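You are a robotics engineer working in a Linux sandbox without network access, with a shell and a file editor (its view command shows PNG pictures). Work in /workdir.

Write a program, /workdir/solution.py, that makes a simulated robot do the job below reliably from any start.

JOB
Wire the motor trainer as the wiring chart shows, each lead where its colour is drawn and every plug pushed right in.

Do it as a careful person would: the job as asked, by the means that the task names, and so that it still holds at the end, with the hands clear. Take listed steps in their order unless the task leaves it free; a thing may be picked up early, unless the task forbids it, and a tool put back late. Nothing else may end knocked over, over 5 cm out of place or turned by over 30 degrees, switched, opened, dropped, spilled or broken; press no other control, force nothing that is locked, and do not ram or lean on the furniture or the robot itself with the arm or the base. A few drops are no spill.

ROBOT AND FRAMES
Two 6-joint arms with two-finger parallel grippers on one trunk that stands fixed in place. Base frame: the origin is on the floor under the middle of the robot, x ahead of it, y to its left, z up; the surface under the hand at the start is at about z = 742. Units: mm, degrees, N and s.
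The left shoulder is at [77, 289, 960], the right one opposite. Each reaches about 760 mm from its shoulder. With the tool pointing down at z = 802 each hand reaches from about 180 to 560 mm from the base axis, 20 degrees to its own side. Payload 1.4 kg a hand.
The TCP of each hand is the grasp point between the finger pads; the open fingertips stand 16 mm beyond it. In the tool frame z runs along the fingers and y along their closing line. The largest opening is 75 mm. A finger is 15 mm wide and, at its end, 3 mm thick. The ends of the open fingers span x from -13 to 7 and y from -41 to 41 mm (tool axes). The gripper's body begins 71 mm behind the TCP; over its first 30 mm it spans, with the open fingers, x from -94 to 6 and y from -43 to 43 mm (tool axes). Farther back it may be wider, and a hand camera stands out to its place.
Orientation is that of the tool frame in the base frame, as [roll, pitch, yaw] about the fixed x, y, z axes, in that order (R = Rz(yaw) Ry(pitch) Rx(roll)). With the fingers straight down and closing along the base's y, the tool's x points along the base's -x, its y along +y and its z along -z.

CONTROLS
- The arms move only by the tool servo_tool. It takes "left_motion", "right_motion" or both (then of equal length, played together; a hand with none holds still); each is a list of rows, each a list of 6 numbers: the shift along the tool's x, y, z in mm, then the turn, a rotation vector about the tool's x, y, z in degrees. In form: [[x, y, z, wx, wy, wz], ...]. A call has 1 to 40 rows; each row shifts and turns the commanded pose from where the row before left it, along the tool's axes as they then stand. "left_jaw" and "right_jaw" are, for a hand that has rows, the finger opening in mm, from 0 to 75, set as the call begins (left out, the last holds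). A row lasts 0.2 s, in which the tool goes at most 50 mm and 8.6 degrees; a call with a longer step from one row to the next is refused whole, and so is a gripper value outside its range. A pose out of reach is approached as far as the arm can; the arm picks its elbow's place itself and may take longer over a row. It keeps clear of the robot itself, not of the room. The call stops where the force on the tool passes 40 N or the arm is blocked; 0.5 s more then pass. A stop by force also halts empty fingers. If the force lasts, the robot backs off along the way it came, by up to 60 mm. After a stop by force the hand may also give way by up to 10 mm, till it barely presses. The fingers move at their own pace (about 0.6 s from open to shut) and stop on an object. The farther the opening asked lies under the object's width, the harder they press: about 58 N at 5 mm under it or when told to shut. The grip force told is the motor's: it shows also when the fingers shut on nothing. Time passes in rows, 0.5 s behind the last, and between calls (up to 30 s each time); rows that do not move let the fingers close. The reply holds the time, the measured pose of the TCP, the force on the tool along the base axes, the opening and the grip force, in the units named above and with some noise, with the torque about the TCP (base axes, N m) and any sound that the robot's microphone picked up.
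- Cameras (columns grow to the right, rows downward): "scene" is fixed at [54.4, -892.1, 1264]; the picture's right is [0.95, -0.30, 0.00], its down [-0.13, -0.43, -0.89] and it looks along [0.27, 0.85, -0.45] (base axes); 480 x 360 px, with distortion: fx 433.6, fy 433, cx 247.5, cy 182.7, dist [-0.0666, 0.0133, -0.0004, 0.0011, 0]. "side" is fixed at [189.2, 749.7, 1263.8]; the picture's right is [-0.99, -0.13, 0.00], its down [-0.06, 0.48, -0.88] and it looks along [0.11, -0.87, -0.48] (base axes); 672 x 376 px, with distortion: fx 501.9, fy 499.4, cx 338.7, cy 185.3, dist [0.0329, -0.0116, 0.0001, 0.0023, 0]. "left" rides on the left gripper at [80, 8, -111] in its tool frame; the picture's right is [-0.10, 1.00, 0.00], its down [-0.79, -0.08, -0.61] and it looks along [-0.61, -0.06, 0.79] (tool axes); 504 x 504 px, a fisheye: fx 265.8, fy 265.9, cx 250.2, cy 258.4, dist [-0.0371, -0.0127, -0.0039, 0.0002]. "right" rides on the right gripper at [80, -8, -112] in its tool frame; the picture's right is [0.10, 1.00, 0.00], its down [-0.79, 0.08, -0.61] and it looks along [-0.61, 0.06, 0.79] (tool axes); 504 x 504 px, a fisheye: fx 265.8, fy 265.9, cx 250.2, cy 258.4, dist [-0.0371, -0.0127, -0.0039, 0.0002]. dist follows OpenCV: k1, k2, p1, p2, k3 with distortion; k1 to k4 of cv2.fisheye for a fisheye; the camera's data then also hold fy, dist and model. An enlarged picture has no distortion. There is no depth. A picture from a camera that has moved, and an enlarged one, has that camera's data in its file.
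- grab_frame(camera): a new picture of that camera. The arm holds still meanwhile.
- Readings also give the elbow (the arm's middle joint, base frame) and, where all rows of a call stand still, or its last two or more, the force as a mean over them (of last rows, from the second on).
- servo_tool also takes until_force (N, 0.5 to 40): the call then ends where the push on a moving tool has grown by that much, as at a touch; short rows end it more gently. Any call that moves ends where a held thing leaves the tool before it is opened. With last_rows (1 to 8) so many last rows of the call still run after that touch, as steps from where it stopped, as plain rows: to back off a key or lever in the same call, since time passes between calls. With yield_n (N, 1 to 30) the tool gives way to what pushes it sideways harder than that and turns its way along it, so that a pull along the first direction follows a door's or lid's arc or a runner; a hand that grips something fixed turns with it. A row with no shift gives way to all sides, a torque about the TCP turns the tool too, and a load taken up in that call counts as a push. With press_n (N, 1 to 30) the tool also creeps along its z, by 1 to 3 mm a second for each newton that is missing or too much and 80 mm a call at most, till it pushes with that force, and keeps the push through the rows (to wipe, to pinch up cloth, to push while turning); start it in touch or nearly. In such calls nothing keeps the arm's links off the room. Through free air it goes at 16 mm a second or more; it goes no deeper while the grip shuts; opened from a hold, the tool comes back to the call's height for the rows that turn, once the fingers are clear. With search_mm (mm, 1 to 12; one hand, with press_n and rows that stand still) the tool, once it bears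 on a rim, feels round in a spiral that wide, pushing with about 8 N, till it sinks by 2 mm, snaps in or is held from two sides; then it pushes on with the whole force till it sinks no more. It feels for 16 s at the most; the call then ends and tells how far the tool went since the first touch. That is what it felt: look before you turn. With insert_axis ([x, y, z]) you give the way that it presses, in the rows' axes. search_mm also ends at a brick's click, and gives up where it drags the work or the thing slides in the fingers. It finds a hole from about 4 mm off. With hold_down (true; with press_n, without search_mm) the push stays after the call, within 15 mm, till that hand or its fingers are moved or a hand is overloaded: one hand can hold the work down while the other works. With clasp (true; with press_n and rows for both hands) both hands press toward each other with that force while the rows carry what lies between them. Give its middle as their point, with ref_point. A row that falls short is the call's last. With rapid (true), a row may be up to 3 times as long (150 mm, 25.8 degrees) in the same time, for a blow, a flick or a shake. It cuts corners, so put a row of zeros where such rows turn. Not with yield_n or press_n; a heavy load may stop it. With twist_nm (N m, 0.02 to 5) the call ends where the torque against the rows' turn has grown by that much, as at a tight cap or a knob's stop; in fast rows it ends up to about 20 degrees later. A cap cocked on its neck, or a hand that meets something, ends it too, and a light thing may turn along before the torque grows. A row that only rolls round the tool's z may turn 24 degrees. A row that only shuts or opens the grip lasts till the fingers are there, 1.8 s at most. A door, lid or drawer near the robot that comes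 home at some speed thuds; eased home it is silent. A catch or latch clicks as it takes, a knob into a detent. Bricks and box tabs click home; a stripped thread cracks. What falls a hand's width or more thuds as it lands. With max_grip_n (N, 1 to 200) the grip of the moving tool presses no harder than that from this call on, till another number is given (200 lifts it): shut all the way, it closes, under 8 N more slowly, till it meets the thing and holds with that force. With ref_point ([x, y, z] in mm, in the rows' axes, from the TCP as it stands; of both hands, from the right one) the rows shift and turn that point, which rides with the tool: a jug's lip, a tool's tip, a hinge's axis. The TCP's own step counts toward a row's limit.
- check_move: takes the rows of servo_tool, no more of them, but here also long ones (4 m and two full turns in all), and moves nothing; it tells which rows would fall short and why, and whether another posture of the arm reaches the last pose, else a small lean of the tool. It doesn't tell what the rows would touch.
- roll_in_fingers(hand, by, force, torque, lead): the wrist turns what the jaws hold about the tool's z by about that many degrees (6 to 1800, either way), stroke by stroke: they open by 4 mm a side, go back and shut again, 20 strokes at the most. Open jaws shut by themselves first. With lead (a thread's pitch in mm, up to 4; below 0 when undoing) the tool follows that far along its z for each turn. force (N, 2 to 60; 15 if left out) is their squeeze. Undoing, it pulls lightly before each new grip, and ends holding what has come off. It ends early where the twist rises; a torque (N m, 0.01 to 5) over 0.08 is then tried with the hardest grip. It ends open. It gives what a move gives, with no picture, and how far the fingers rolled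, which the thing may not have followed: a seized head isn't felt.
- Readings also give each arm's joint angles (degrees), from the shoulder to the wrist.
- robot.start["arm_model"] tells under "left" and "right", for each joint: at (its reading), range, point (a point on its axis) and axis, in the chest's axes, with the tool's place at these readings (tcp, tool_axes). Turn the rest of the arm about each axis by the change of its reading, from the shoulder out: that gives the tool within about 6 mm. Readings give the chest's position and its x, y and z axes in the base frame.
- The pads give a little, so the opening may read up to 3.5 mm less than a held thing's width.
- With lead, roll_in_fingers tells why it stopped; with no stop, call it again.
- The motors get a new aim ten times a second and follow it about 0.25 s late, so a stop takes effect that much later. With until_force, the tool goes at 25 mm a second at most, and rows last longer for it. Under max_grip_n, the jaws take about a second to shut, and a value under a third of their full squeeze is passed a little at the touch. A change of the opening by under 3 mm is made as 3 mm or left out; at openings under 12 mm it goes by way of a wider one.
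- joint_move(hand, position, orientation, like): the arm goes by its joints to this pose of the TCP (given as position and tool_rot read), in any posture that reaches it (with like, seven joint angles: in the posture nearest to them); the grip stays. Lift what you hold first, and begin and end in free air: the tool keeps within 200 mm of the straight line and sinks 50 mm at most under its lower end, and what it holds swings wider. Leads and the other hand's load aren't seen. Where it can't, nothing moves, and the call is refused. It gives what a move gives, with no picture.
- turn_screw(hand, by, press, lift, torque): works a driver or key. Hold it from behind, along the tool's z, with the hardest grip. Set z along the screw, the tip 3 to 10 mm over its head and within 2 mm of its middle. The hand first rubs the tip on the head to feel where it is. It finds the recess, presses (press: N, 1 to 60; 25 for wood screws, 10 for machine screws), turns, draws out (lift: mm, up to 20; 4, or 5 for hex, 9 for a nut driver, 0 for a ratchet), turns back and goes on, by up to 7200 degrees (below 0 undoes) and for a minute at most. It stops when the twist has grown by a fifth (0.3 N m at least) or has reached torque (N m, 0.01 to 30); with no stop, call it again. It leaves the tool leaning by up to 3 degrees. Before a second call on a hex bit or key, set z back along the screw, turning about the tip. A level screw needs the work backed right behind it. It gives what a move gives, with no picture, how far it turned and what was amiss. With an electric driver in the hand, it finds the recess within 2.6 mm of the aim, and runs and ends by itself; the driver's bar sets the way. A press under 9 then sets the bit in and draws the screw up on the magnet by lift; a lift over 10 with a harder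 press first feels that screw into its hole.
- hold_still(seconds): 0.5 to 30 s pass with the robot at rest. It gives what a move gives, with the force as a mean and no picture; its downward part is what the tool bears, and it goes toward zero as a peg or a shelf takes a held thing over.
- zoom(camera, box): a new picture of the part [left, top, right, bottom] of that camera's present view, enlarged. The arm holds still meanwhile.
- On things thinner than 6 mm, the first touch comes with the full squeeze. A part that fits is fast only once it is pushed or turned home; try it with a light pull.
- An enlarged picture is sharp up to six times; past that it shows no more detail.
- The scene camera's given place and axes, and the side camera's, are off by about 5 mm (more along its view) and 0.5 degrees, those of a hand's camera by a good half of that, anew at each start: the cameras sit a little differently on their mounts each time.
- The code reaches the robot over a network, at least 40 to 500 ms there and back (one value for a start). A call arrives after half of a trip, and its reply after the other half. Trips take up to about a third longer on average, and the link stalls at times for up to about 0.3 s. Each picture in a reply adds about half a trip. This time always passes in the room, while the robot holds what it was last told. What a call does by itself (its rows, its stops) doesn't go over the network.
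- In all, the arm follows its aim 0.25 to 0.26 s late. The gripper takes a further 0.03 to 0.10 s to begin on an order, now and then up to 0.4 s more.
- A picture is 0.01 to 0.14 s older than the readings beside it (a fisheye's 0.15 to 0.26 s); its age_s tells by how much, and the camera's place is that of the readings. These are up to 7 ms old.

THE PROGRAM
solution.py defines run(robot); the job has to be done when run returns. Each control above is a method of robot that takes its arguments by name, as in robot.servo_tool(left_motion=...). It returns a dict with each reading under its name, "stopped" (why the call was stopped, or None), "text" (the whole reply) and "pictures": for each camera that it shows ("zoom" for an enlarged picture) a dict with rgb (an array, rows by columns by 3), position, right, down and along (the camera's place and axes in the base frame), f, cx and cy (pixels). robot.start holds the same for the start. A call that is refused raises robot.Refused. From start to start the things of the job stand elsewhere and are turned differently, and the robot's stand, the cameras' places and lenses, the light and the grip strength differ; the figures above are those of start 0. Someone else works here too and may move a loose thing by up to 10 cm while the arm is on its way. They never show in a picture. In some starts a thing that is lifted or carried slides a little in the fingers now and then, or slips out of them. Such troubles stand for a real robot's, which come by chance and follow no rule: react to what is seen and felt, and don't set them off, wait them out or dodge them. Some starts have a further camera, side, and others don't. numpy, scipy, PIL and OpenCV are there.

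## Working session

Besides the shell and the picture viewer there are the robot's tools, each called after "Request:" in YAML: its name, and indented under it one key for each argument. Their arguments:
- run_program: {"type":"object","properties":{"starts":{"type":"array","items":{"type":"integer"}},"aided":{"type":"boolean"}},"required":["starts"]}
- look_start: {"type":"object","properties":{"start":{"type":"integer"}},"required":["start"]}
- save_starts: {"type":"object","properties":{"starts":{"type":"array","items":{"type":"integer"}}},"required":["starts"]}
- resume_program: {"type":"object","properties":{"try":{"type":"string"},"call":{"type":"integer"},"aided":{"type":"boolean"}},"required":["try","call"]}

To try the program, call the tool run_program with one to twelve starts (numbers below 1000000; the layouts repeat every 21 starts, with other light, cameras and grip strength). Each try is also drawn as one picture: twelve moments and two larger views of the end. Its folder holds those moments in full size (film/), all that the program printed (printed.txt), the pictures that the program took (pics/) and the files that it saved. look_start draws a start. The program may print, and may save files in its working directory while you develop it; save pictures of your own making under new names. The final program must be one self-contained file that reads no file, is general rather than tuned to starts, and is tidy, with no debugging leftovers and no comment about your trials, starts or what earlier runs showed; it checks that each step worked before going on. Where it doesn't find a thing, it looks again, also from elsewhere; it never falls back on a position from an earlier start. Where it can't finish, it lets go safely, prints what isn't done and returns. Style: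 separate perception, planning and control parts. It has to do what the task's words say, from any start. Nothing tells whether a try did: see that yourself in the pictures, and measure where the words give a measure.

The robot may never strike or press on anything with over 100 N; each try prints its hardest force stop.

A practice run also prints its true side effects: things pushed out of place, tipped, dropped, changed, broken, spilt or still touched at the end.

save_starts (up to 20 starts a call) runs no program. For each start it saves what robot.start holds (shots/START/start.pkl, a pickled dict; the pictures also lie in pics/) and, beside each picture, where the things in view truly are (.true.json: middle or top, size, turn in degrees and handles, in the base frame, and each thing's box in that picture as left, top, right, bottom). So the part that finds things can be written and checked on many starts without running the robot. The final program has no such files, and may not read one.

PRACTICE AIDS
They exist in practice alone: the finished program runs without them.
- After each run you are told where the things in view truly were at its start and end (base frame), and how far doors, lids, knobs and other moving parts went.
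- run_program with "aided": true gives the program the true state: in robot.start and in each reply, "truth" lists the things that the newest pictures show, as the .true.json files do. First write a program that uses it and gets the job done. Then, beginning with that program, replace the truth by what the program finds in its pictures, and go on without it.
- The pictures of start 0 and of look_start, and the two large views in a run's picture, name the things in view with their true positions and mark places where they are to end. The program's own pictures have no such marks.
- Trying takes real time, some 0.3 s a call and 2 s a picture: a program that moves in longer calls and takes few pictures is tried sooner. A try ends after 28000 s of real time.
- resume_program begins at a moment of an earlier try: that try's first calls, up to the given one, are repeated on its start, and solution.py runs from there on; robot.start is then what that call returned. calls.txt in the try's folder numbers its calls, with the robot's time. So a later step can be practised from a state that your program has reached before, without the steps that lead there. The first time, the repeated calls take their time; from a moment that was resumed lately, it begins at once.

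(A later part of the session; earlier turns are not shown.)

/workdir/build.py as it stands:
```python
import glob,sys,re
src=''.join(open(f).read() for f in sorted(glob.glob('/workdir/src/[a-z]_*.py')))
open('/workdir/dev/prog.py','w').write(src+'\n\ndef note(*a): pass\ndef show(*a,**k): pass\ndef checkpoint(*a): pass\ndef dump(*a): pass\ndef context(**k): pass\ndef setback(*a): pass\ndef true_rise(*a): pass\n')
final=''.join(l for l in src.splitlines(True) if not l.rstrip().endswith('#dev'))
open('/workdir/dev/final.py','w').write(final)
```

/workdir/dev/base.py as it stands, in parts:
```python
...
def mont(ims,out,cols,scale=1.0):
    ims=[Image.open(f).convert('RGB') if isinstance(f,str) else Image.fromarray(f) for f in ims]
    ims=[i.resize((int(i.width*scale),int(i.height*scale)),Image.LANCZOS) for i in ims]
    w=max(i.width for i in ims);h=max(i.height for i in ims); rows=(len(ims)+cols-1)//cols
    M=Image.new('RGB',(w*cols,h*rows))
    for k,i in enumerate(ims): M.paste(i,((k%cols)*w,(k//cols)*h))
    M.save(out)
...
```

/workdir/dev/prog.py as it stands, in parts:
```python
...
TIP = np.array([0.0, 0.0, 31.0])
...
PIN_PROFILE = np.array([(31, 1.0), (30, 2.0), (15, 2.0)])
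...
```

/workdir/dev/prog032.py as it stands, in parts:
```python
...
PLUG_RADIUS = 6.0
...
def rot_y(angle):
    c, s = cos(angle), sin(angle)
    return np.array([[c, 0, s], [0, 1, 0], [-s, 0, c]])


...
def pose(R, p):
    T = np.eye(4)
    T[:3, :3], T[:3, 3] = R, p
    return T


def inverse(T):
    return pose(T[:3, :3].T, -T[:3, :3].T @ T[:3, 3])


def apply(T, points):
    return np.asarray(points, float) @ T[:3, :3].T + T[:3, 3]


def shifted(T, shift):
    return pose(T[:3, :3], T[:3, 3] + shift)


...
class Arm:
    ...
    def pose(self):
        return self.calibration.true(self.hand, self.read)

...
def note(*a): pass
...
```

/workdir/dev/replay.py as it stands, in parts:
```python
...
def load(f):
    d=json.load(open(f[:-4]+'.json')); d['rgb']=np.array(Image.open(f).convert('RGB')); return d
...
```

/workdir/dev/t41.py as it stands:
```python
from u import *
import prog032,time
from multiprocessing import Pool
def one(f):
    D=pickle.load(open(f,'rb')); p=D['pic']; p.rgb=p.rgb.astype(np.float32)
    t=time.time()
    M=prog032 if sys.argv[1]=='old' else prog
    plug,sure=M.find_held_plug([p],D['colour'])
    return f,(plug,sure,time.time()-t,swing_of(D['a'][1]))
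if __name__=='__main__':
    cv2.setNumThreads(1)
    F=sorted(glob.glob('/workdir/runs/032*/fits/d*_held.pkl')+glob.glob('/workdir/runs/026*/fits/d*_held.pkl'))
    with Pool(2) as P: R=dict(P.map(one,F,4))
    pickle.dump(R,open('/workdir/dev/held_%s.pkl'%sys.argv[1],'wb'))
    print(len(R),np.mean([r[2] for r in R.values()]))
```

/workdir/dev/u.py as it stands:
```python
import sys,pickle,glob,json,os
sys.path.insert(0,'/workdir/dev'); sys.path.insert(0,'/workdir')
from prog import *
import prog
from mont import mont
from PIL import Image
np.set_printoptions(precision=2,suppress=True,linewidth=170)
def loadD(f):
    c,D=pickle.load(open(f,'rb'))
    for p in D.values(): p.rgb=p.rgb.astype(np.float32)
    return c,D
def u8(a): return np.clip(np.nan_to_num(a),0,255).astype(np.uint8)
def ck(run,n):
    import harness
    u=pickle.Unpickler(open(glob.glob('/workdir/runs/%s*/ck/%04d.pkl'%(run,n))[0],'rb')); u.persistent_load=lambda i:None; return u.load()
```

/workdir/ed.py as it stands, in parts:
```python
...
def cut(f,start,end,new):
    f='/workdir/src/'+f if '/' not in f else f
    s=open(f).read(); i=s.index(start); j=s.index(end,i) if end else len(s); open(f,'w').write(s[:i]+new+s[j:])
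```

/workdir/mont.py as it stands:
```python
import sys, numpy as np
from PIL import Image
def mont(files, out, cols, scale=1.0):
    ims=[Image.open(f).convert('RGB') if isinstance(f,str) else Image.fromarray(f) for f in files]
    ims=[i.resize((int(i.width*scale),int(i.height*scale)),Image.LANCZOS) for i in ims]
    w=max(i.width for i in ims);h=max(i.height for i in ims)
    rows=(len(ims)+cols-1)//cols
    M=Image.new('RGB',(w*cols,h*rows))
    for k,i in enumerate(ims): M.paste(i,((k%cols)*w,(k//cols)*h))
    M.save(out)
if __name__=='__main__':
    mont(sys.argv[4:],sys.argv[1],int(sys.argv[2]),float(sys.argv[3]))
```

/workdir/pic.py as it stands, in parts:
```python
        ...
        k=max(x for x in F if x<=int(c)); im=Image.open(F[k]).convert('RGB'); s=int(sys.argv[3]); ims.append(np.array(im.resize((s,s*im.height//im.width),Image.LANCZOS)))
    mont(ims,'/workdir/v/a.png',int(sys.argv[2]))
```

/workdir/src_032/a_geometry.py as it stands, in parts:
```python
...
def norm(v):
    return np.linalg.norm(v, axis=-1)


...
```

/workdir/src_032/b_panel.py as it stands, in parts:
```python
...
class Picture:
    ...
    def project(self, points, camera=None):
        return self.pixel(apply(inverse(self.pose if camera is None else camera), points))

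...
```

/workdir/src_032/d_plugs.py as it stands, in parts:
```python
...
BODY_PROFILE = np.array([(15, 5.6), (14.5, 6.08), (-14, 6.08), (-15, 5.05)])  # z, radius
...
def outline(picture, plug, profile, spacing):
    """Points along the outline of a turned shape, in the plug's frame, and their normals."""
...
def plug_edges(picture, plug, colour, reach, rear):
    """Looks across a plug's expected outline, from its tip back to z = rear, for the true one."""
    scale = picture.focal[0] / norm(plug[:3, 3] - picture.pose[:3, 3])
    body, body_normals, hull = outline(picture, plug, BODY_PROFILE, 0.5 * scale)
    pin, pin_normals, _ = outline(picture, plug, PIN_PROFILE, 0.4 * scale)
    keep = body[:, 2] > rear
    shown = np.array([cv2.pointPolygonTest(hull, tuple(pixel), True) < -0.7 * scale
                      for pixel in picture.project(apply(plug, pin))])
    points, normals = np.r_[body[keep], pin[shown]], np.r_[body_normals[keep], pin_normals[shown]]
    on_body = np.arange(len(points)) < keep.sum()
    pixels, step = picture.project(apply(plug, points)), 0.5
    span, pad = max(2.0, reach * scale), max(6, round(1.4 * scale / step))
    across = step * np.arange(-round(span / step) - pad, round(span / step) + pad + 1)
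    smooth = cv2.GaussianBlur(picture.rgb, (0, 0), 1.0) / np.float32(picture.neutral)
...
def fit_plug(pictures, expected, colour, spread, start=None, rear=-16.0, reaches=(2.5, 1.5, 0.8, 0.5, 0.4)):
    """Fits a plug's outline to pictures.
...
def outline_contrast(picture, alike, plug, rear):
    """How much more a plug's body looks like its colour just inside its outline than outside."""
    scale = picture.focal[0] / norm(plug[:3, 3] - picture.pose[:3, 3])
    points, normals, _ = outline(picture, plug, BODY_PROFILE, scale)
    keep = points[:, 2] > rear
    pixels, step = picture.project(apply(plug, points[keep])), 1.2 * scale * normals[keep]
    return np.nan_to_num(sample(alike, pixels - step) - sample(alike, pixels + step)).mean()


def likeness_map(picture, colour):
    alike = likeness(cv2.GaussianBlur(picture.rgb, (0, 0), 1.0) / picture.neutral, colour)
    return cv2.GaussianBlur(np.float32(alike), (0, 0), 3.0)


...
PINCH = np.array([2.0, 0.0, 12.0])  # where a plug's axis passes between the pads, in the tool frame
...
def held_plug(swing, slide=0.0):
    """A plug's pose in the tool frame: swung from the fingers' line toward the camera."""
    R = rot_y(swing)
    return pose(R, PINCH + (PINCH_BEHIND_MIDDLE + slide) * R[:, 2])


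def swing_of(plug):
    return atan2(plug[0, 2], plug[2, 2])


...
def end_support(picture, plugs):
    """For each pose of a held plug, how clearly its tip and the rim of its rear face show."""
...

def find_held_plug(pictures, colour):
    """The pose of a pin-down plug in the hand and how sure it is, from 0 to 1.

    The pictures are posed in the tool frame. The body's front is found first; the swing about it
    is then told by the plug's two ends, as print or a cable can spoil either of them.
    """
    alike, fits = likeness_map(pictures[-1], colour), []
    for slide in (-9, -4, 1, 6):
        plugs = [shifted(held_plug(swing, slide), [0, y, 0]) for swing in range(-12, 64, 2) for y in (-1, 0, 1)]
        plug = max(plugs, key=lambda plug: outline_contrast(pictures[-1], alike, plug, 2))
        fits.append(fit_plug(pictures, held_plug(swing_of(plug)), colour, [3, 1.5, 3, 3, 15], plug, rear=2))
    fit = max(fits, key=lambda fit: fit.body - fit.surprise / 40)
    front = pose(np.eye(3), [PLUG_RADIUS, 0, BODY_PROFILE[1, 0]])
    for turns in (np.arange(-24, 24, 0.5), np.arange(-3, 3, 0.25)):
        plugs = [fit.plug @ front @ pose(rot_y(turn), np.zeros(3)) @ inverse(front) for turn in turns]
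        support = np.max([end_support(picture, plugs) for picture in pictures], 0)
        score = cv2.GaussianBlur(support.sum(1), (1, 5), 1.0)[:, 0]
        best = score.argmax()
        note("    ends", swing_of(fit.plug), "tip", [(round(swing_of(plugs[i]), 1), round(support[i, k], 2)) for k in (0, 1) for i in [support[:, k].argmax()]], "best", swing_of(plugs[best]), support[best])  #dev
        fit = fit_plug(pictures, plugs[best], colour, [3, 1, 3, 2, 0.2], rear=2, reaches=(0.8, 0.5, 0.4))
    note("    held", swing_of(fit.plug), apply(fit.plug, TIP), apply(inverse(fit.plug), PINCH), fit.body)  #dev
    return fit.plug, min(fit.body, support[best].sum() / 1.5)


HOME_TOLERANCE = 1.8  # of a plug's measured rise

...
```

```bash
cd /workdir && sed -i 's/keep = body\[:, 2\] > rear/keep = body[:, 2] >= min(rear, body[:, 2].max())/; s/keep = points\[:, 2\] > rear/keep = points[:, 2] >= min(rear, points[:, 2].max())/' src/d_plugs.py dev/prog032.py && cat > e1.py <<'EOF'
from ed import *
cut('d_plugs.py','def find_held_plug(','HOME_TOLERANCE =','''def out_of_fingers(picture, plug):
    """The z from which on a held plug shows beyond the fingertips."""
    eye, corner = apply(inverse(plug), [picture.pose[:3, 3], [7, 0, 16]])
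    return np.clip(corner[2] + corner[0] * (corner[2] - eye[2]) / max(eye[0] - corner[0], 20) + 2, 2, 11)


def fit_held_plug(pictures, alike, colour, swing):
    """A fit to a held plug, from a guess at its swing, and the support that its ends give it.

    The body's front is found first; the swing about it is then told by the plug's two ends, as
    print or a cable can spoil either of them.
    """
    picture = pictures[-1]
    plug = max((shifted(held_plug(swing, slide), [0, y, 0]) for slide in np.arange(-17, 11, 1.5) for y in (-1, 0, 1)),
               key=lambda plug: outline_contrast(picture, alike, plug, out_of_fingers(picture, plug)))
    fit = fit_plug(pictures, plug, colour, [4, 1.5, 3, 3, 10], rear=out_of_fingers(picture, plug))
    front = pose(np.eye(3), [PLUG_RADIUS, 0, BODY_PROFILE[1, 0]])
    for turns in (np.arange(-14, 14, 0.5), np.arange(-3, 3, 0.25)):
        plugs = [fit.plug @ front @ pose(rot_y(turn), np.zeros(3)) @ inverse(front) for turn in turns]
        support = np.max([end_support(picture, plugs) for picture in pictures], 0)
        best = cv2.GaussianBlur(support.sum(1), (1, 5), 1.0)[:, 0].argmax()
        fit = fit_plug(pictures, plugs[best], colour, [3, 1, 3, 2, 0.2], rear=out_of_fingers(picture, plugs[best]),
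                       reaches=(0.8, 0.5, 0.4))
    note("    held", swing, swing_of(fit.plug), apply(inverse(fit.plug), PINCH), round(fit.body, 2), support[best].round(2))  #dev
    return fit, support[best]


def find_held_plug(pictures, colour):
    """The pose of a plug in the hand and how sure it is, from 0 to 1, by pictures posed in the tool frame."""
    alike = likeness_map(pictures[-1], colour)
    fits = [fit_held_plug(pictures, alike, colour, swing) for swing in range(-20, 61, 16)]
    fit, (tip, rim) = max(fits, key=lambda pair: 3 * pair[0].body + pair[1].sum()
                          - (apply(inverse(pair[0].plug), PINCH)[0] / 10) ** 2)
    rim_shows = np.clip((38 - swing_of(fit.plug)) / 10, 0, 1)
    return fit.plug, min(fit.body, (tip + rim) / (1 + 0.5 * rim_shows))


''')
EOF
python3 e1.py && python3 build.py && cd dev && time OMP_NUM_THREADS=1 python3 t41.py old && time OMP_NUM_THREADS=1 python3 t41.py new
```

```text
316 0.3574559228329719
316 0.662488047080704
real	0m57.748s
user	1m49.194s
sys	0m3.420s

real	1m46.170s
user	3m24.173s
sys	0m4.170s
```

```bash
cd /workdir/dev && cat > t42.py <<'EOF'
from u import *
O,N=[pickle.load(open('held_%s.pkl'%k,'rb')) for k in ('old','new')]
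print('sure>=.8',np.mean([o[1]>=.8 for o in O.values()]),np.mean([o[1]>=.8 for o in N.values()]))
ims=[];d=[]
for f in O:
    o,n=O[f],N[f]; dt=norm(apply(o[0],TIP)-apply(n[0],TIP)); ds=swing_of(n[0])-swing_of(o[0])
    if abs(ds)<3: d.append([ds,*(apply(n[0],TIP)-apply(o[0],TIP))])
    if abs(ds)>=3 or (len(sys.argv)>1 and n[1]<0.7):
        D=pickle.load(open(f,'rb')); p=D['pic']; im=p.rgb.copy()
        for prof in (BODY_PROFILE,PIN_PROFILE):
            for u in p.project(apply(n[0],outline(p,n[0],prof,9)[0])): cv2.circle(im,tuple(np.int32(u)),1,(255,0,255),-1)
        c=np.int32(np.clip(p.project(apply(n[0],[0,0,10])),170,334)); im=np.ascontiguousarray(cv2.resize(im[c[1]-170:c[1]+170,c[0]-120:c[0]+120],None,fx=0.72,fy=0.72,interpolation=cv2.INTER_AREA))
        for i,t in enumerate([f.split('/')[3][1:3]+'_'+f.split('start')[1].split('/')[0]+'@'+f[-13:-9],'o%d %.2f'%(swing_of(o[0]),o[1]),'n%d %.2f'%(swing_of(n[0]),n[1])]): cv2.putText(im,t,(2,12+14*i),0,0.45,(255,0,255),1)
        ims.append(im)
print(len(ims),np.mean(d,0),np.std(d,0))
mont(ims[:45],'/workdir/v/a.png',9)
if len(ims)>45: mont(ims[45:90],'/workdir/v/b.png',9)
EOF
python3 t42.py
```

```text
sure>=.8 0.6677215189873418 0.759493670886076
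48 [-0.    0.08 -0.   -0.07] [0.52 0.71 0.1  1.26]
```

View /workdir/v/a.png

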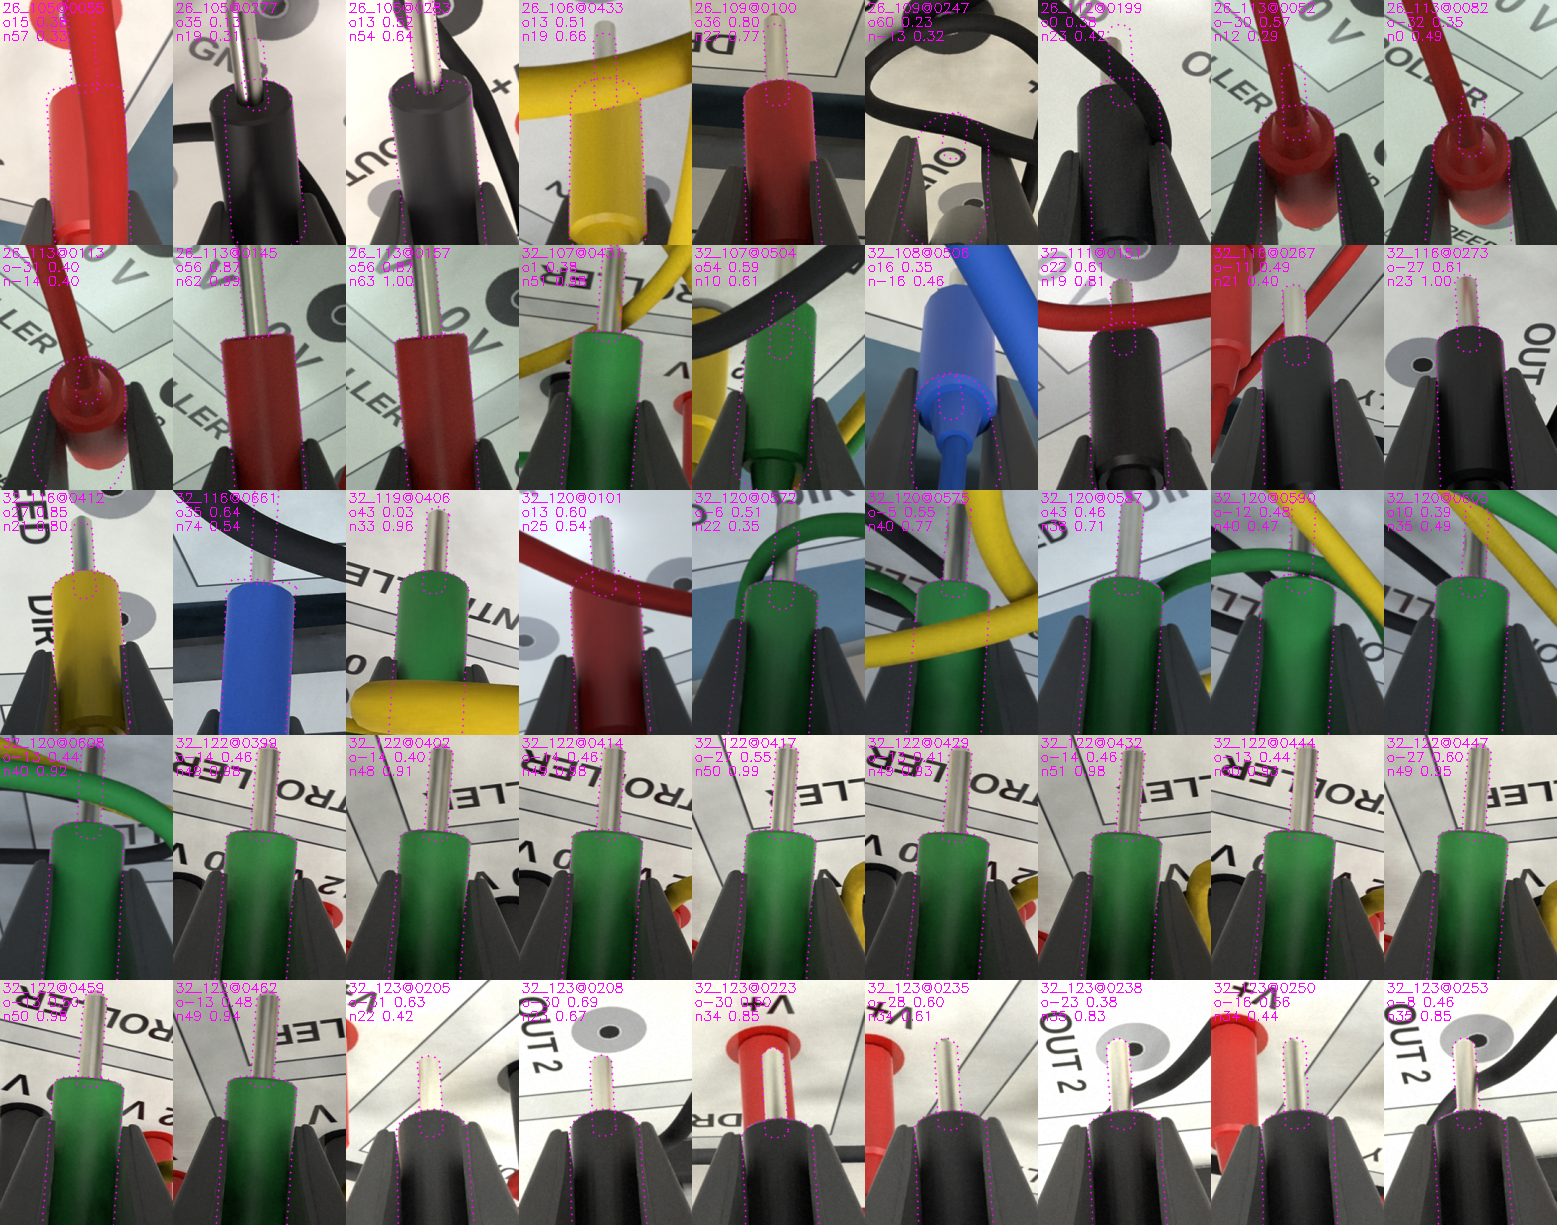

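```bash
cd /workdir && cat > dev/t43.py <<'EOF'
import glob,re,sys,numpy as np
N=lambda s:[float(x) for x in re.findall(r'-?\d+\.?\d*',s)]
for d in sorted(glob.glob('/workdir/runs/%s*'%sys.argv[1])):
    seq=None
    for l in open(d+'/log.txt'):
        l=re.sub(r'\s+',' ',l.replace('array','')).strip(); w=l.split()
        if len(w)<2 or not w[0].isdigit(): continue
        if w[1]=='holds': h=N(l.split('holds')[1])
        if w[1]=='==' and w[2]=='present': seq=['%s@%s %s%s h%d x%.0f z%.0f s%.2f f%d'%(d.split('start')[1],w[0],w[3][:3],w[4],h[0],h[3],h[5],h[6],h[2])]; m=0
        if seq is None: continue
        if w[1]=='line': a=float(w[2]); tips=[]
        if w[1]=='tip': tips.append(N(l.split('tip')[1])[:3])
        if w[1]=='MISSED':
            v=N(l.split('MISSED')[1]); f=np.radians(h[2]+90); c,s=np.cos(f),np.sin(f); m+=1
            seq.append('| a%.1f M(%.1f %.1f z%.1f d%.1f)'%(a,v[0]*c+v[1]*s,-v[0]*s+v[1]*c,v[2],tips[-1][2]))
        if w[1]=='SEATED':
            if m: print(' '.join(seq),'| HIT a%.1f'%a)
            seq=None
EOF
python3 dev/t43.py 032 | cut -c1-260
```

```text
107@154 bla1 h16 x-4 z-9 s0.97 f14 | a0.0 M(2.3 -1.3 z0.6 d-0.1) | a0.0 M(1.2 0.2 z0.6 d-1.0) | a1.2 M(2.9 -1.0 z0.6 d-0.7) | HIT a-1.2
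107@233 bla6 h8 x-3 z1 s0.95 f-133 | a0.0 M(-3.0 0.0 z0.1 d-1.2) | a0.0 M(-2.7 0.6 z0.1 d-1.2) | HIT a1.2
107@653 ora11 h26 x-1 z-10 s1.00 f11 | a0.0 M(2.1 1.2 z0.6 d-1.7) | HIT a0.0
108@52 red0 h24 x-0 z-12 s1.00 f-117 | a0.0 M(-1.7 -0.3 z-0.9 d-0.7) | a0.0 M(-0.8 0.7 z-0.7 d-0.7) | HIT a1.2
108@453 blu10 h20 x-1 z-10 s0.81 f135 | a0.0 M(-0.1 -3.5 z0.6 d0.4) | HIT a0.0
111@97 red4 h23 x4 z-6 s0.94 f-122 | a0.0 M(-1.3 2.2 z0.5 d-0.8) | HIT a0.0
111@238 bla6 h8 x-5 z-4 s1.00 f-54 | a0.0 M(1.0 1.8 z0.8 d-0.5) | HIT a0.0
116@67 red0 h21 x-6 z-7 s0.99 f19 | a0.0 M(1.8 -1.5 z1.1 d0.9) | HIT a0.0
116@273 bla6 h23 x3 z-0 s0.78 f-81 | a0.0 M(2.2 5.8 z-1.2 d-4.3) | HIT a0.0
119@351 gre9 h16 x-4 z-8 s1.00 f142 | a0.0 M(1.2 1.3 z1.2 d0.2) | HIT a0.0
119@543 ora11 h25 x1 z-14 s1.00 f22 | a0.0 M(-0.5 0.1 z-2.2 d-3.6) | HIT a0.0
119@599 ora7 h10 x-5 z-6 s1.00 f137 | a0.0 M(0.3 -2.8 z1.4 d0.8) | HIT a0.0
121@101 red4 h27 x2 z-3 s0.97 f25 | a0.0 M(0.7 -0.4 z2.9 d1.0) | a0.0 M(0.8 -2.0 z2.8 d1.7) | HIT a1.2
121@166 bla1 h16 x-4 z-7 s0.99 f10 | a0.0 M(1.4 -1.6 z0.7 d-0.2) | HIT a0.0
121@597 blu5 h28 x1 z-3 s0.99 f9 | a0.0 M(1.0 0.9 z1.6 d-0.2) | HIT a0.0
122@187 bla6 h16 x3 z-4 s0.91 f-52 | a0.0 M(1.7 0.4 z0.5 d-1.3) | HIT a0.0
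122@532 gre3 h32 x1 z-5 s0.95 f20 | a0.0 M(1.1 0.4 z0.2 d-1.5) | a0.0 M(2.8 0.3 z0.9 d-0.9) | a1.2 M(2.9 -0.6 z0.9 d-0.7) | HIT a-1.2
122@651 blu5 h29 x-4 z-8 s1.00 f-4 | a0.0 M(1.0 -0.5 z1.9 d0.0) | a0.0 M(2.9 0.6 z1.9 d-0.1) | a1.2 M(1.5 -0.5 z1.9 d0.2) | HIT a-1.2
124@334 gre9 h11 x-4 z-7 s1.00 f132 | a0.0 M(1.5 -1.2 z1.2 d0.7) | HIT a0.0
124@530 ora11 h20 x-1 z-10 s0.94 f47 | a0.0 M(2.4 -0.9 z0.0 d0.2) | HIT a0.0
125@107 red4 h30 x-1 z-6 s0.96 f-1 | a0.0 M(1.3 -1.3 z2.4 d0.7) | HIT a0.0
```

```bash
cd /workdir && ./lg 032_start111 608 720 | grep -E "holds|MISSED|line|tip |SEATED|PIVOT" | grep -v ends | cut -c1-140; ./lg 032_start120 318 440 | grep -E "holds|MISSED|line|tip |SEATED|PIVOT|rise" | grep -v ends| cut -c1-140
```

```text
 613 holds 18.76 for 20.28 facing 14.7 [-7.1 -0.1 -5.3] sure 0.7349648
 616 holds 19.68 for 20.28 facing 44.7 [-5.4 -0.2 -6.9] sure 0.71
 618 line 0 [-0.1 -0.1 0.1 -0.1 -0.1 0. ]
 624 tip [0.2 1.9 2.5] [1. -0.7 9.5] None
 625 MISSED [-2.1 0.4 1.8]
 629 line 0 [-0. -0.7 0.7 -0.1 0.1 0. ]
 635 tip [0.5 0.7 1.7] [-1.3 -1.3 9.1] None
 636 MISSED [-1.5 0.1 1.9]
 640 line 1.2 [-0.6 -1.7 0.4 -0.1 0. 0.2]
 646 tip [0.6 0.4 2.1] [-2.4 -1.2 10. ] None
 647 MISSED [-1.9 -0. 2. ]
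 651 line -1.2 [-0.3 0. 0.7 0. 0.1 -0. ]
 657 tip [0.8 1.5 1.7] [-1. -0.2 8.2] None
 658 MISSED [-0.5 0. 2. ]
 662 line 2.4 [-0.1 -0.4 0.5 0. -0. 0.1]
 668 tip [-0.2 1.2 1.8] [-1.8 -1.2 8.3] None
 669 MISSED [-3.2 1.1 1.8]
 673 line -2.4 [-0.7 -0.2 -0.5 -0. -0. 0. ]
 679 tip [-0.3 0.8 -2.1] [-1.3 -1.4 7. ] None
 680 MISSED [1.3 -1.8 -3.1]
 685 holds 19.79 for 19.68 facing 14.7 [-6.4 -0.3 -5.9] sure 0.79
 688 holds 20.94 for 19.68 facing 134.71 [-3.3 -0.2 -8.9] sure 0.81
 690 line 0 [-1.5 -0.8 0.9 -0.3 0. -0.1]
 696 tip [0. 0.2 -4.7] [0.4 0.2 6.4] None
 697 tip [-0.5 0.1 -10.8] [0.5 0.2 11.8] None
 698 tip [-0.6 0. -12.3] [-0.8 -0.7 17.7] None
 699 tip [-0.7 -0.2 -12.9] [-1.9 -0.8 17. ] None
 700 tip [-0.7 -0. -13.3] [-1.1 -0.3 17.9] None
 701 tip [-1. -0.3 -17.6] [-0.5 0.2 18.4] snap
 707 SEATED orange 11 snap True rise 0.31 True []
 720 PIVOT -43.31 to 20 [179.9 -0. 41.1]
 327 holds 9.26 for 21.31 facing 27.91 [-3.8 -0.1 -0.8] sure 0.97
 330 holds 9.08 for 9.26 facing -142.1 [-3.6 -0.1 -1.1] sure 0.96
 332 line 0 [3.4 -0.9 -0.2 0.1 0.3 -0.3]
 338 tip [5.3 11.4 -0.3] [1.6 -0.4 7.2] None
 339 MISSED [-12.2 4.1 0.5]
 343 line 0 [2.5 -0.6 0.7 0.1 0.2 -0.2]
 349 tip [4.8 10.5 -1.2] [-0.6 2.2 4.7] None
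 350 MISSED [-11.8 4.2 0.6]
 354 line 1.2 [2.8 -0.5 0.4 0.1 0.2 -0.1]
 360 tip [6.2 11.5 -0.5] [3.9 -2. 5.3] None
 361 MISSED [-11.9 3.9 0.5]
 365 line -1.2 [1.7 -0.4 0.3 0.1 0.2 -0.1]
 371 tip [4.5 8.7 -0.7] [0.3 1.2 5.9] None
 372 MISSED [-11.1 5. 0.6]
 376 line 2.4 [2.8 -0.6 0.4 0.1 0.1 -0.2]
 382 tip [6.4 13. -1.1] [3.1 -0.4 7.2] None
 383 MISSED [-12.2 3.1 0.5]
 387 line -2.4 [2. -0.5 0.2 0.1 0.1 -0.2]
 393 tip [4.2 8.1 -0.8] [1.7 -0.8 7.4] None
 394 MISSED [-10.7 5.1 0.6]
 399 holds 9.71 for 9.08 facing -102.34 [-2.5 0. -2.5] sure 0.97
 401 line 0 [0.2 -0.5 0.4 0.1 -0. 0.1]
 407 tip [-0.9 -1.1 -5.5] [-0.7 2.2 2.8] None
 408 tip [-1.8 -1.3 -12. ] [0.2 -1.1 9.9] None
 409 tip [-2.6 -1.6 -14.5] [-0.6 0.8 15.3] None
 410 tip [-1.9 -0.8 -15.2] [-1.5 0.8 17.4] None
 411 tip [-1.6 -0.5 -15.6] [-1.2 1. 16.5] None
 412 tip [-2.2 -0.3 -16.8] [-0.4 -0.4 18.8] None
 413 tip [-2.5 -0.6 -17.8] [0.5 0.5 22.7] None
 414 tip [-3.2 0.6 -19.4] [-0.7 1. 23.9] None
 415 tip [-4.6 1.9 -21.8] [-0.2 -0.2 27.6] None
 416 tip [-6.3 3.1 -25.9] [-1.7 -0.4 31.2] None
 421 rise 6 black 1.41 0.81 0.99
 421 SEATED black 6 snap False rise 1.41 True [('T', 2.0)]
 435 PIVOT -43.96 to 20 [-179.9 -40. 41.1]
```

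```bash
cd /workdir && grep -H SEATED runs/032*/log.txt | sed 's/runs.032_start//; s/.log.txt//' | awk '{ if ($6!="True" || $8=="None" || $8>1.2 || $8<-1.5 || ($11!="" && $11!="0.0)]")) print }' | cut -c1-120; grep -H -E "REVIEW" runs/032*/log.txt | sed 's/runs.032_start//; s/.log.txt//' | cut -c1-300; cat pt | head -20
```

```text
107:  73   SEATED red 0 snap True rise 0.07 True [('T', 0.0)]
107: 115   SEATED red 4 snap True rise 0.3 True [('T', 0.0)]
107: 203   SEATED black 1 snap True rise 0.22 True [('T', 0.0)]
107: 271   SEATED black 6 snap True rise -0.57 True [('T', 0.0)]
107: 313   SEATED yellow 2 snap True rise 0.78 True [('T', 0.0)]
107: 355   SEATED yellow 8 snap True rise 0.15 True [('T', 0.0)]
107: 400   SEATED green 9 snap True rise -0.12 True [('T', 0.0)]
107: 526   SEATED green 3 snap True rise -0.84 True [('T', 0.0)]
107: 570   SEATED blue 10 snap True rise 0.28 True [('T', 0.0)]
107: 625   SEATED blue 5 snap True rise 0.27 True [('T', 0.0)]
107: 680   SEATED orange 11 snap True rise 0.56 True []
107: 725   SEATED orange 7 snap True rise -1.05 True []
108:  91   SEATED red 0 snap True rise -0.87 True [('T', 0.0)]
108: 135   SEATED red 4 snap True rise 2.78 True [('T', 2.0)]
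108: 155   SEATED red 4 snap False rise 0.23 True [('T', 0.0)]
108: 203   SEATED black 1 snap True rise 0.19 True [('T', 0.0)]
108: 247   SEATED black 6 snap True rise 0.28 True [('T', 0.0)]
108: 289   SEATED yellow 2 snap True rise 0.03 True [('T', 0.0)]
108: 331   SEATED yellow 8 snap True rise -0.48 True [('T', 0.0)]
108: 379   SEATED green 9 snap True rise 0.44 True [('T', 0.0)]
108: 424   SEATED green 3 snap True rise None True [('T', 0.0)]
108: 480   SEATED blue 10 snap True rise -0.26 True [('T', 0.0)]
108: 538   SEATED blue 5 snap True rise None True [('T', 0.0)]
108: 586   SEATED orange 11 snap True rise 1.06 True []
108: 640   SEATED blue 5 snap False rise -0.11 True [('T', 0.0)]
111:  71   SEATED red 0 snap True rise 0.75 True [('T', 0.0)]
111: 124   SEATED red 4 snap True rise 0.41 True [('T', 0.0)]
111: 170   SEATED black 1 snap True rise 0.39 True [('T', 0.0)]
111: 265   SEATED black 6 snap True rise -0.02 True [('T', 0.0)]
111: 307   SEATED yellow 2 snap True rise 0.36 True [('T', 0.0)]
111: 351   SEATED yellow 8 snap True rise 0.26 True [('T', 0.0)]
111: 395   SEATED green 9 snap True rise 0.17 True [('T', 0.0)]
111: 499   SEATED green 3 snap True rise 0.82 True [('T', 0.0)]
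111: 542   SEATED blue 10 snap True rise 0.51 True [('T', 0.0)]
111: 587   SEATED blue 5 snap True rise 0.36 True [('T', 0.0)]
111: 707   SEATED orange 11 snap True rise 0.31 True []
111: 751   SEATED orange 7 snap True rise 0.58 True []
114:  76   SEATED red 0 snap True rise 1.15 True [('T', 0.0)]
114: 356   SEATED black 1 snap True rise 0.03 True [('T', 0.0)]
116:  95   SEATED red 0 snap True rise 1.16 True []
116: 184   SEATED red 4 snap True rise -0.24 True []
116: 241   SEATED black 1 snap True rise 0.6 True []
116: 303   SEATED black 6 snap True rise 8.86 True []
116: 331   SEATED black 6 snap False rise 1.25 True []
116: 428   SEATED yellow 2 snap True rise 0.53 True []
116: 487   SEATED green 9 snap True rise -2.07 True []
116: 584   SEATED green 3 snap True rise -0.15 True []
116: 632   SEATED blue 10 snap True rise 1.2 True []
116: 680   SEATED blue 5 snap True rise 0.45 True []
116: 727   SEATED orange 11 snap True rise 0.96 True []
119:  71   SEATED red 0 snap True rise -0.28 True [('T', 0.0)]
119: 132   SEATED red 4 snap True rise 0.37 True [('T', 0.0)]
119: 177   SEATED black 1 snap True rise 3.96 True [('T', 0.0)]
119: 197   SEATED black 1 snap False rise 0.14 True [('T', 0.0)]
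119: 241   SEATED black 6 snap True rise 0.93 True [('T', 0.0)]
119: 283   SEATED yellow 2 snap True rise 0.68 True [('T', 0.0)]
119: 324   SEATED yellow 8 snap True rise 0.9 True [('T', 0.0)]
119: 378   SEATED green 9 snap True rise 0.49 True [('T', 0.0)]
119: 431   SEATED green 3 snap True rise -2.08 True [('T', 0.0)]
119: 473   SEATED blue 10 snap True rise 0.26 True [('T', 0.0)]
119: 517   SEATED blue 5 snap True rise 0.23 True [('T', 0.0)]
119: 573   SEATED orange 11 snap True rise -0.09 True []
119: 626   SEATED orange 7 snap True rise 10.96 True []
119: 646   SEATED orange 7 snap False rise -0.44 True []
120:  74   SEATED red 0 snap True rise -0.24 True [('T', 0.0)]
120: 123   SEATED red 4 snap True rise 0.11 True [('T', 0.0)]
120: 167   SEATED black 1 snap True rise -0.04 True [('T', 0.0)]
120: 421   SEATED black 6 snap False rise 1.41 True [('T', 2.0)]
120: 463   SEATED yellow 2 snap True rise 0.21 True [('T', 0.0)]
120: 504   SEATED yellow 8 snap True rise -0.17 True [('T', 0.0)]
120: 547   SEATED green 9 snap True rise 0.16 True [('T', 0.0)]
120: 666   SEATED green 3 snap True rise 4.55 True [('T', 3.0)]
120: 687   SEATED green 3 snap False rise 0.62 True [('T', 0.0)]
120: 737   SEATED blue 10 snap True rise 0.2 True [('T', 0.0)]
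121:  76   SEATED red 0 snap True rise 0.21 True [('T', 0.0)]
121: 139   SEATED red 4 snap True rise 0.24 True [('T', 0.0)]
121: 195   SEATED black 1 snap True rise 0.13 True [('T', 0.0)]
121: 296   SEATED black 6 snap True rise -0.12 True [('T', 0.0)]
121: 338   SEATED yellow 2 snap True rise 0.61 True [('T', 0.0)]
121: 421   SEATED yellow 8 snap True rise -0.76 True [('T', 0.0)]
121: 467   SEATED green 9 snap True rise -0.94 True [('T', 0.0)]
121: 515   SEATED green 3 snap True rise 1.37 True [('T', 0.0)]
121: 558   SEATED blue 10 snap True rise 0.15 True [('T', 0.0)]
121: 627   SEATED blue 5 snap True rise -1.69 True [('T', 0.0)]
121: 671   SEATED orange 11 snap True rise -0.41 True []
121: 713   SEATED orange 7 snap True rise -2.83 True []
122:  72   SEATED red 0 snap True rise 0.69 True []
122: 115   SEATED red 4 snap True rise 0.64 True []
122: 160   SEATED black 1 snap True rise None True []
122: 217   SEATED black 6 snap True rise None True [('T', 0.0)]
122: 260   SEATED yellow 2 snap True rise 0.79 True [('T', 0.0)]
122: 304   SEATED yellow 8 snap True rise 0.46 True [('T', 0.0)]
122: 354   SEATED green 9 snap True rise 2.32 True [('T', 0.0)]
122: 374   SEATED green 9 snap False rise 0.16 True [('T', 0.0)]
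122: 581   SEATED green 3 snap True rise 0.51 True [('T', 0.0)]
122: 626   SEATED blue 10 snap True rise 0.71 True [('T', 0.0)]
122: 700   SEATED blue 5 snap True rise 0.04 True []
122: 743   SEATED orange 11 snap True rise 0.27 True []
122: 784   SEATED orange 7 snap True rise 1.41 True []
123:  71   SEATED red 0 snap True rise 0.3 True [('T', 0.0)]
123: 116   SEATED red 4 snap True rise 0.3 True [('T', 0.0)]
123: 158   SEATED black 1 snap True rise 0.19 True [('T', 0.0)]
123: 401   SEATED black 6 snap True rise 0.36 True [('T', 0.0)]
123: 443   SEATED yellow 2 snap True rise 0.24 True [('T', 0.0)]
123: 501   SEATED green 9 snap True rise 0.57 True [('T', 0.0)]
123: 545   SEATED green 3 snap True rise 0.35 True [('T', 0.0)]
123: 590   SEATED blue 10 snap True rise 0.13 True [('T', 0.0)]
124:  76   SEATED red 0 snap True rise 0.21 True [('T', 0.0)]
124: 123   SEATED red 4 snap True rise -0.03 True [('T', 0.0)]
124: 167   SEATED black 1 snap True rise 0.07 True [('T', 0.0)]
124: 210   SEATED black 6 snap True rise 0.25 True [('T', 0.0)]
124: 252   SEATED yellow 2 snap True rise 0.4 True [('T', 0.0)]
124: 295   SEATED yellow 8 snap True rise 0.09 True [('T', 0.0)]
124: 361   SEATED green 9 snap True rise 0.6 True [('T', 0.0)]
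124: 405   SEATED green 3 snap True rise -0.02 True [('T', 0.0)]
124: 448   SEATED blue 10 snap True rise 0.51 True [('T', 0.0)]
124: 500   SEATED blue 5 snap True rise 0.31 True [('T', 0.0)]
124: 557   SEATED orange 11 snap True rise 0.02 True []
124: 598   SEATED orange 7 snap True rise -0.23 True []
125:  68   SEATED red 0 snap True rise 0.59 True [('T', 0.0)]
125: 137   SEATED red 4 snap True rise 0.18 True [('T', 0.0)]
125: 180   SEATED black 1 snap True rise 1.18 True [('T', 0.0)]
125: 241   SEATED black 6 snap True rise 0.19 True [('T', 0.0)]
125: 283   SEATED yellow 2 snap True rise 0.56 True [('T', 0.0)]
125: 325   SEATED yellow 8 snap True rise 0.73 True [('T', 0.0)]
125: 370   SEATED green 9 snap True rise 0.5 True [('T', 0.0)]
125: 419   SEATED green 3 snap True rise -0.14 True [('T', 0.0)]
125: 462   SEATED blue 10 snap True rise 0.15 True [('T', 0.0)]
125: 514   SEATED blue 5 snap True rise 0.01 True [('T', 0.0)]
125: 559   SEATED orange 11 snap True rise 1.22 True []
125: 606   SEATED orange 7 snap True rise -0.77 True []
107: 742 REVIEW {}
108: 620 REVIEW {5: [(2.3547426518575456, True), (2.544811647654811, True), (2.8041932572844743, True)]}
111: 768 REVIEW {}
119: 663 REVIEW {}
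121: 738 REVIEW {}
122: 804 REVIEW {}
124: 618 REVIEW {}
125: 627 REVIEW {}
#!/usr/bin/env python3
# pt RUN: panel estimate where it changes, and rejected fixes
import sys,re,glob,numpy as np
d=sorted(glob.glob('/workdir/runs/%s*'%sys.argv[1]))[0]; last=None; out=[]; rej=[]
for l in open(d+'/log.txt'):
    if ' chi ' in l:
        n=int(l.split()[0]); chi=float(l.split()[2]); v=np.array(re.findall(r'-?[\d.]+',l.split('[')[1]),float)
        if chi>150: rej.append(n)
        elif chi>40: out.append('(%d chi%d)'%(n,chi))
        if chi<=150 and (last is None or abs(v-last).max()>3): out.append('%d:%s'%(n,v.round().astype(int).tolist())); last=v
print(' '.join(out)); print('rejected',rej[:25])
```

```bash
cd /workdir && ./lg 032_start108 528 590 | grep -vE "desc|ends| held|scan|pitches|frees|grey" | cut -c1-200 | head -40; sed -n '535,546p' runs/032_start108/calls.txt | cut -c1-200; ./hp 4 390 032_start108:{537,538,540,546}
```

```text
 530 tip [0.3 -1.5 -7.1] [-0.4 0.3 2.5] None
 531 tip [-0.2 -1.7 -16.8] [-1.1 -0.5 9.4] snap
 532 tip [-0.7 -2.3 -16.9] [0.2 0.2 15.8] None
 538 rise 5 blue -1.36 0.25 0.99
 538 SEATED blue 5 snap True rise None True [('T', 0.0)]
 538 == plug orange t=855 {0: 'red', 4: 'red', 1: 'black', 6: 'black', 2: 'yellow', 8: 'yellow', 9: 'green', 3: 'green', 10: 'blue', 5: 'blue'}
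 540 MOVED [38. -67.9 11.2] 31
 542 plugs orange [(([533., -241., 749.]), 50, 0)]
 542 grasp right [532.8 -240.5 748.8] jaw 21.0 swing -47.64 cost 3.45 facing 49.61
 543 SETBACK the arm met something on its way
 543 == plug orange t=866 {0: 'red', 4: 'red', 1: 'black', 6: 'black', 2: 'yellow', 8: 'yellow', 9: 'green', 3: 'green', 10: 'blue', 5: 'blue'}
 545 MOVED [-0.8 -27.3 -5.5] 7
 547 plugs orange [(([544., -268., 751.]), 42, 2)]
 547 grasp right [544. -268. 751.3] jaw 21.25 swing -46.28 cost 8.9 facing 42.28
 550 hover [2.4 -2.5 -1.5 -0.4 -0.5 -0. ] 0.9 0.94
 554 down [0.2 -0.4 -0.5] [-2.7 0.8 2.7]
 556 shut [0.2 0.1 -1.6] 10.8 50.2
 557 == picked orange t=886 {0: 'red', 4: 'red', 1: 'black', 6: 'black', 2: 'yellow', 8: 'yellow', 9: 'green', 3: 'green', 10: 'blue', 5: 'blue'}
 557 PIVOT -46.28 to 20 [179.2 -27.3 41.1]
 560 loose 11.5 5.4
 561 push 1.5 lag -3.02 [-2.9 -1. 0.3 0.3 -1. -0.3] [-0.9 -1.3 -0.5]
 562 push 0.96 lag -3.44 [-3.1 -1.3 1.9 0. 0. -0.1] [1.1 -0.2 -0.2]
 563 push 0.34 lag 0.35 [0.6 -0.9 0.6 -0.1 0.4 -0.1] [0.7 -0.2 0.2]
 564 push 0.4 lag 1.16 [-0. -2.5 -1.5 0.3 0.9 -0.4] [-0.7 0.6 -0.2]
 569 holds 18.76 for 18.14 facing 20.66 [-3. -0.4 -13.8] sure 1.0
 569 == present orange 11 t=908 {0: 'red', 4: 'red', 1: 'black', 6: 'black', 2: 'yellow', 8: 'yellow', 9: 'green', 3: 'green', 10: 'blue', 5: 'blue'}
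 571 line 0 [0.4 0.5 0. 0.2 0.2 -0.2]
 577 tip [-0.8 -0. -5.5] [-1.4 0.2 3.5] None
 578 tip [-1.7 0. -11.1] [-0.2 0.1 11. ] None
 579 tip [-2.3 -0.2 -13.2] [-1.4 0.9 18.2] None
 580 tip [-2.6 0.2 -17.3] [0.4 0. 15.3] snap
 586 rise 11 orange 1.06 0.95 0.96
 586 SEATED orange 11 snap True rise 1.06 True []
 586 == plug orange t=931 {0: 'red', 4: 'red', 1: 'black', 6: 'black', 2: 'yellow', 8: 'yellow', 9: 'green', 3: 'green', 10: 'blue', 5: 'blue', 11: 'orange'}
 589 plugs orange [(([513., -270., 753.]), 19, 5)]
 589 SETBACK the orange plug can't be reached
 589 == plug orange t=934 {0: 'red', 4: 'red', 1: 'black', 6: 'black', 2: 'yellow', 8: 'yellow', 9: 'green', 3: 'green', 10: 'blue', 5: 'blue', 11: 'orange'}
535 853.9 s servo_tool
536 855.3 s servo_tool
537 855.4 s grab_frame
538 855.8 s zoom
539 861.7 s servo_tool
540 861.8 s grab_frame
541 862.7 s zoom
542 863.1 s zoom
543 866.4 s servo_tool
544 868.8 s servo_tool
545 868.9 s grab_frame
546 869.8 s zoom
```

View /workdir/v/a.png

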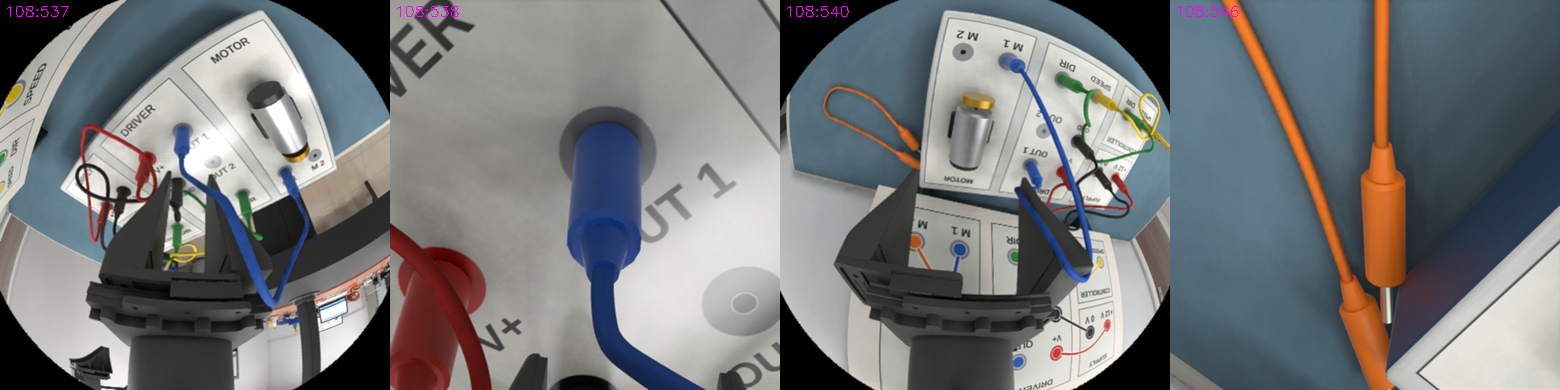

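```bash
cd /workdir && ./lg 032_start116 331 432 | grep -E "plugs|grasp|TOW|SETB|hover|PIVOT|FREE" | cut -c1-200 | head -30; echo; ./lg 032_start123 401 447 | grep -E "plugs|grasp|TOW|SETB|hover|PIVOT" | cut -c1-200; echo;  ./lg 032_start120 687 753 | grep -E "plugs|grasp|TOW|SETB|hover|PIVOT|FREE" | cut -c1-200; ./hp 4 390 032_start116:{333,430} 032_start123:{403,445} 032_start120:{689,739,751} 032_start123:606
```

```text
 335 plugs yellow [(([665., 204., 750.]), -117, 1), (([628., 223., 750.]), -117, 1)]
 335 grasp left [628.1 223.3 750.2] jaw 36.3 swing -52.18 cost 7.71 facing -94.19
 338 hover [-0.9 4.3 -0.2 0.8 -1.3 0. ] 0.51 0.73
 341 hover [3.2 -2.7 0.7 -0.8 -4.5 0. ] 0.26 0.42
 344 hover [0.1 0.3 -0.1 0.1 -0.4 0. ] 0.0 0.0
 344 SETBACK the plug isn't where it was seen
 351 FREE yellow [(([626., 222., 749.]), -119, -2, 0.92), (([628., 222., 753.]), -114, 5, 0.88), (([627., 221., 748.]), -117, -3, 0.36)]
 354 FREE yellow [(([661., 202., 751.]), -125, -8, 0.86), (([664., 200., 750.]), -119, 0, 0.91), (([670., 202., 743.]), -122, -8, 0.4)]
 354 plugs yellow []
 356 plugs yellow []
 360 plugs yellow [(([629., 222., 748.]), -118, 0), (([664., 201., 750.]), -119, -1)]
 360 grasp left [628.7 221.6 748.1] jaw 33.55 swing 93.46 cost 8.49 facing 77.06
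 363 hover [-2.7 3.2 -2.3 0.3 -1.9 0. ] 0.9 0.82
 369 SETBACK the plug isn't between the fingers
 375 plugs yellow [(([664., 202., 750.]), -119, -1), (([628., 221., 750.]), -116, -1)]
 375 grasp left [628.4 220.5 750.1] jaw 33.47 swing -64.25 cost 8.92 facing -101.01
 378 hover [0.4 3.8 -0.6 0. -1.1 -0. ] 0.31 0.0
 381 hover [-0.6 1.1 0.1 1.2 0.5 0. ] 0.0 0.0
 384 hover [0.5 -0. -0.2 -0.1 1.7 0. ] 0.0 0.0
 384 SETBACK the plug isn't where it was seen
 388 plugs yellow [(([666., 202., 751.]), -117, 2), (([630., 221., 750.]), -114, 3)]
 388 grasp left [629.9 220.9 750.2] jaw 33.26 swing 95.49 cost 8.46 facing 51.28
 391 hover [-0.6 2. -1. 2.9 -4.9 -0. ] 0.91 1.0
 398 PIVOT 95.49 to 20 [-175.2 -23.6 42.9]
 432 plugs yellow []

 405 plugs yellow [(([644., 235., 751.]), -67, 2), (([606., 219., 751.]), -67, 2)]
 405 grasp left [606.1 218.7 750.7] jaw 28.07 swing 76.5 cost 4.97 facing -247.08
 408 hover [0.5 -0.6 1.4 0.2 -0.2 0. ] 0.75 1.0
 415 PIVOT 76.5 to 20 [-175.2 -13.6 42.9]
 446 plugs yellow [(([632., 195., 753.]), 31, 18)]
 446 SETBACK the yellow plug can't be reached

 692 plugs blue [(([329., -265., 750.]), 81, 3), (([370., -272., 750.]), 80, 4)]
 692 grasp right [328.6 -265.5 750. ] jaw 28.0 swing -45.12 cost 1.12 facing 81.02
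 695 hover [0.6 -1. -0.9 -1.1 1.9 0. ] 0.82 1.0
 702 PIVOT -45.12 to 16 [179.2 -50. 41.6]
 743 FREE blue [(([283., -206., 837.]), 145, 30, 0.64), (([244., -223., 893.]), -156, 22, 0.0), (([281., -223., 857.]), 150, 26, 0.24)]
 743 plugs blue []
 749 FREE blue [(([283., -266., 899.]), -17, -11, 0.68), (([227., -257., 958.]), 26, -23, 0.04), (([287., -251., 882.]), -20, -14, 0.3)]
 749 plugs blue []
 752 plugs blue [(([402., -184., 753.]), -10, 7)]
 752 SETBACK the blue plug can't be reached
```

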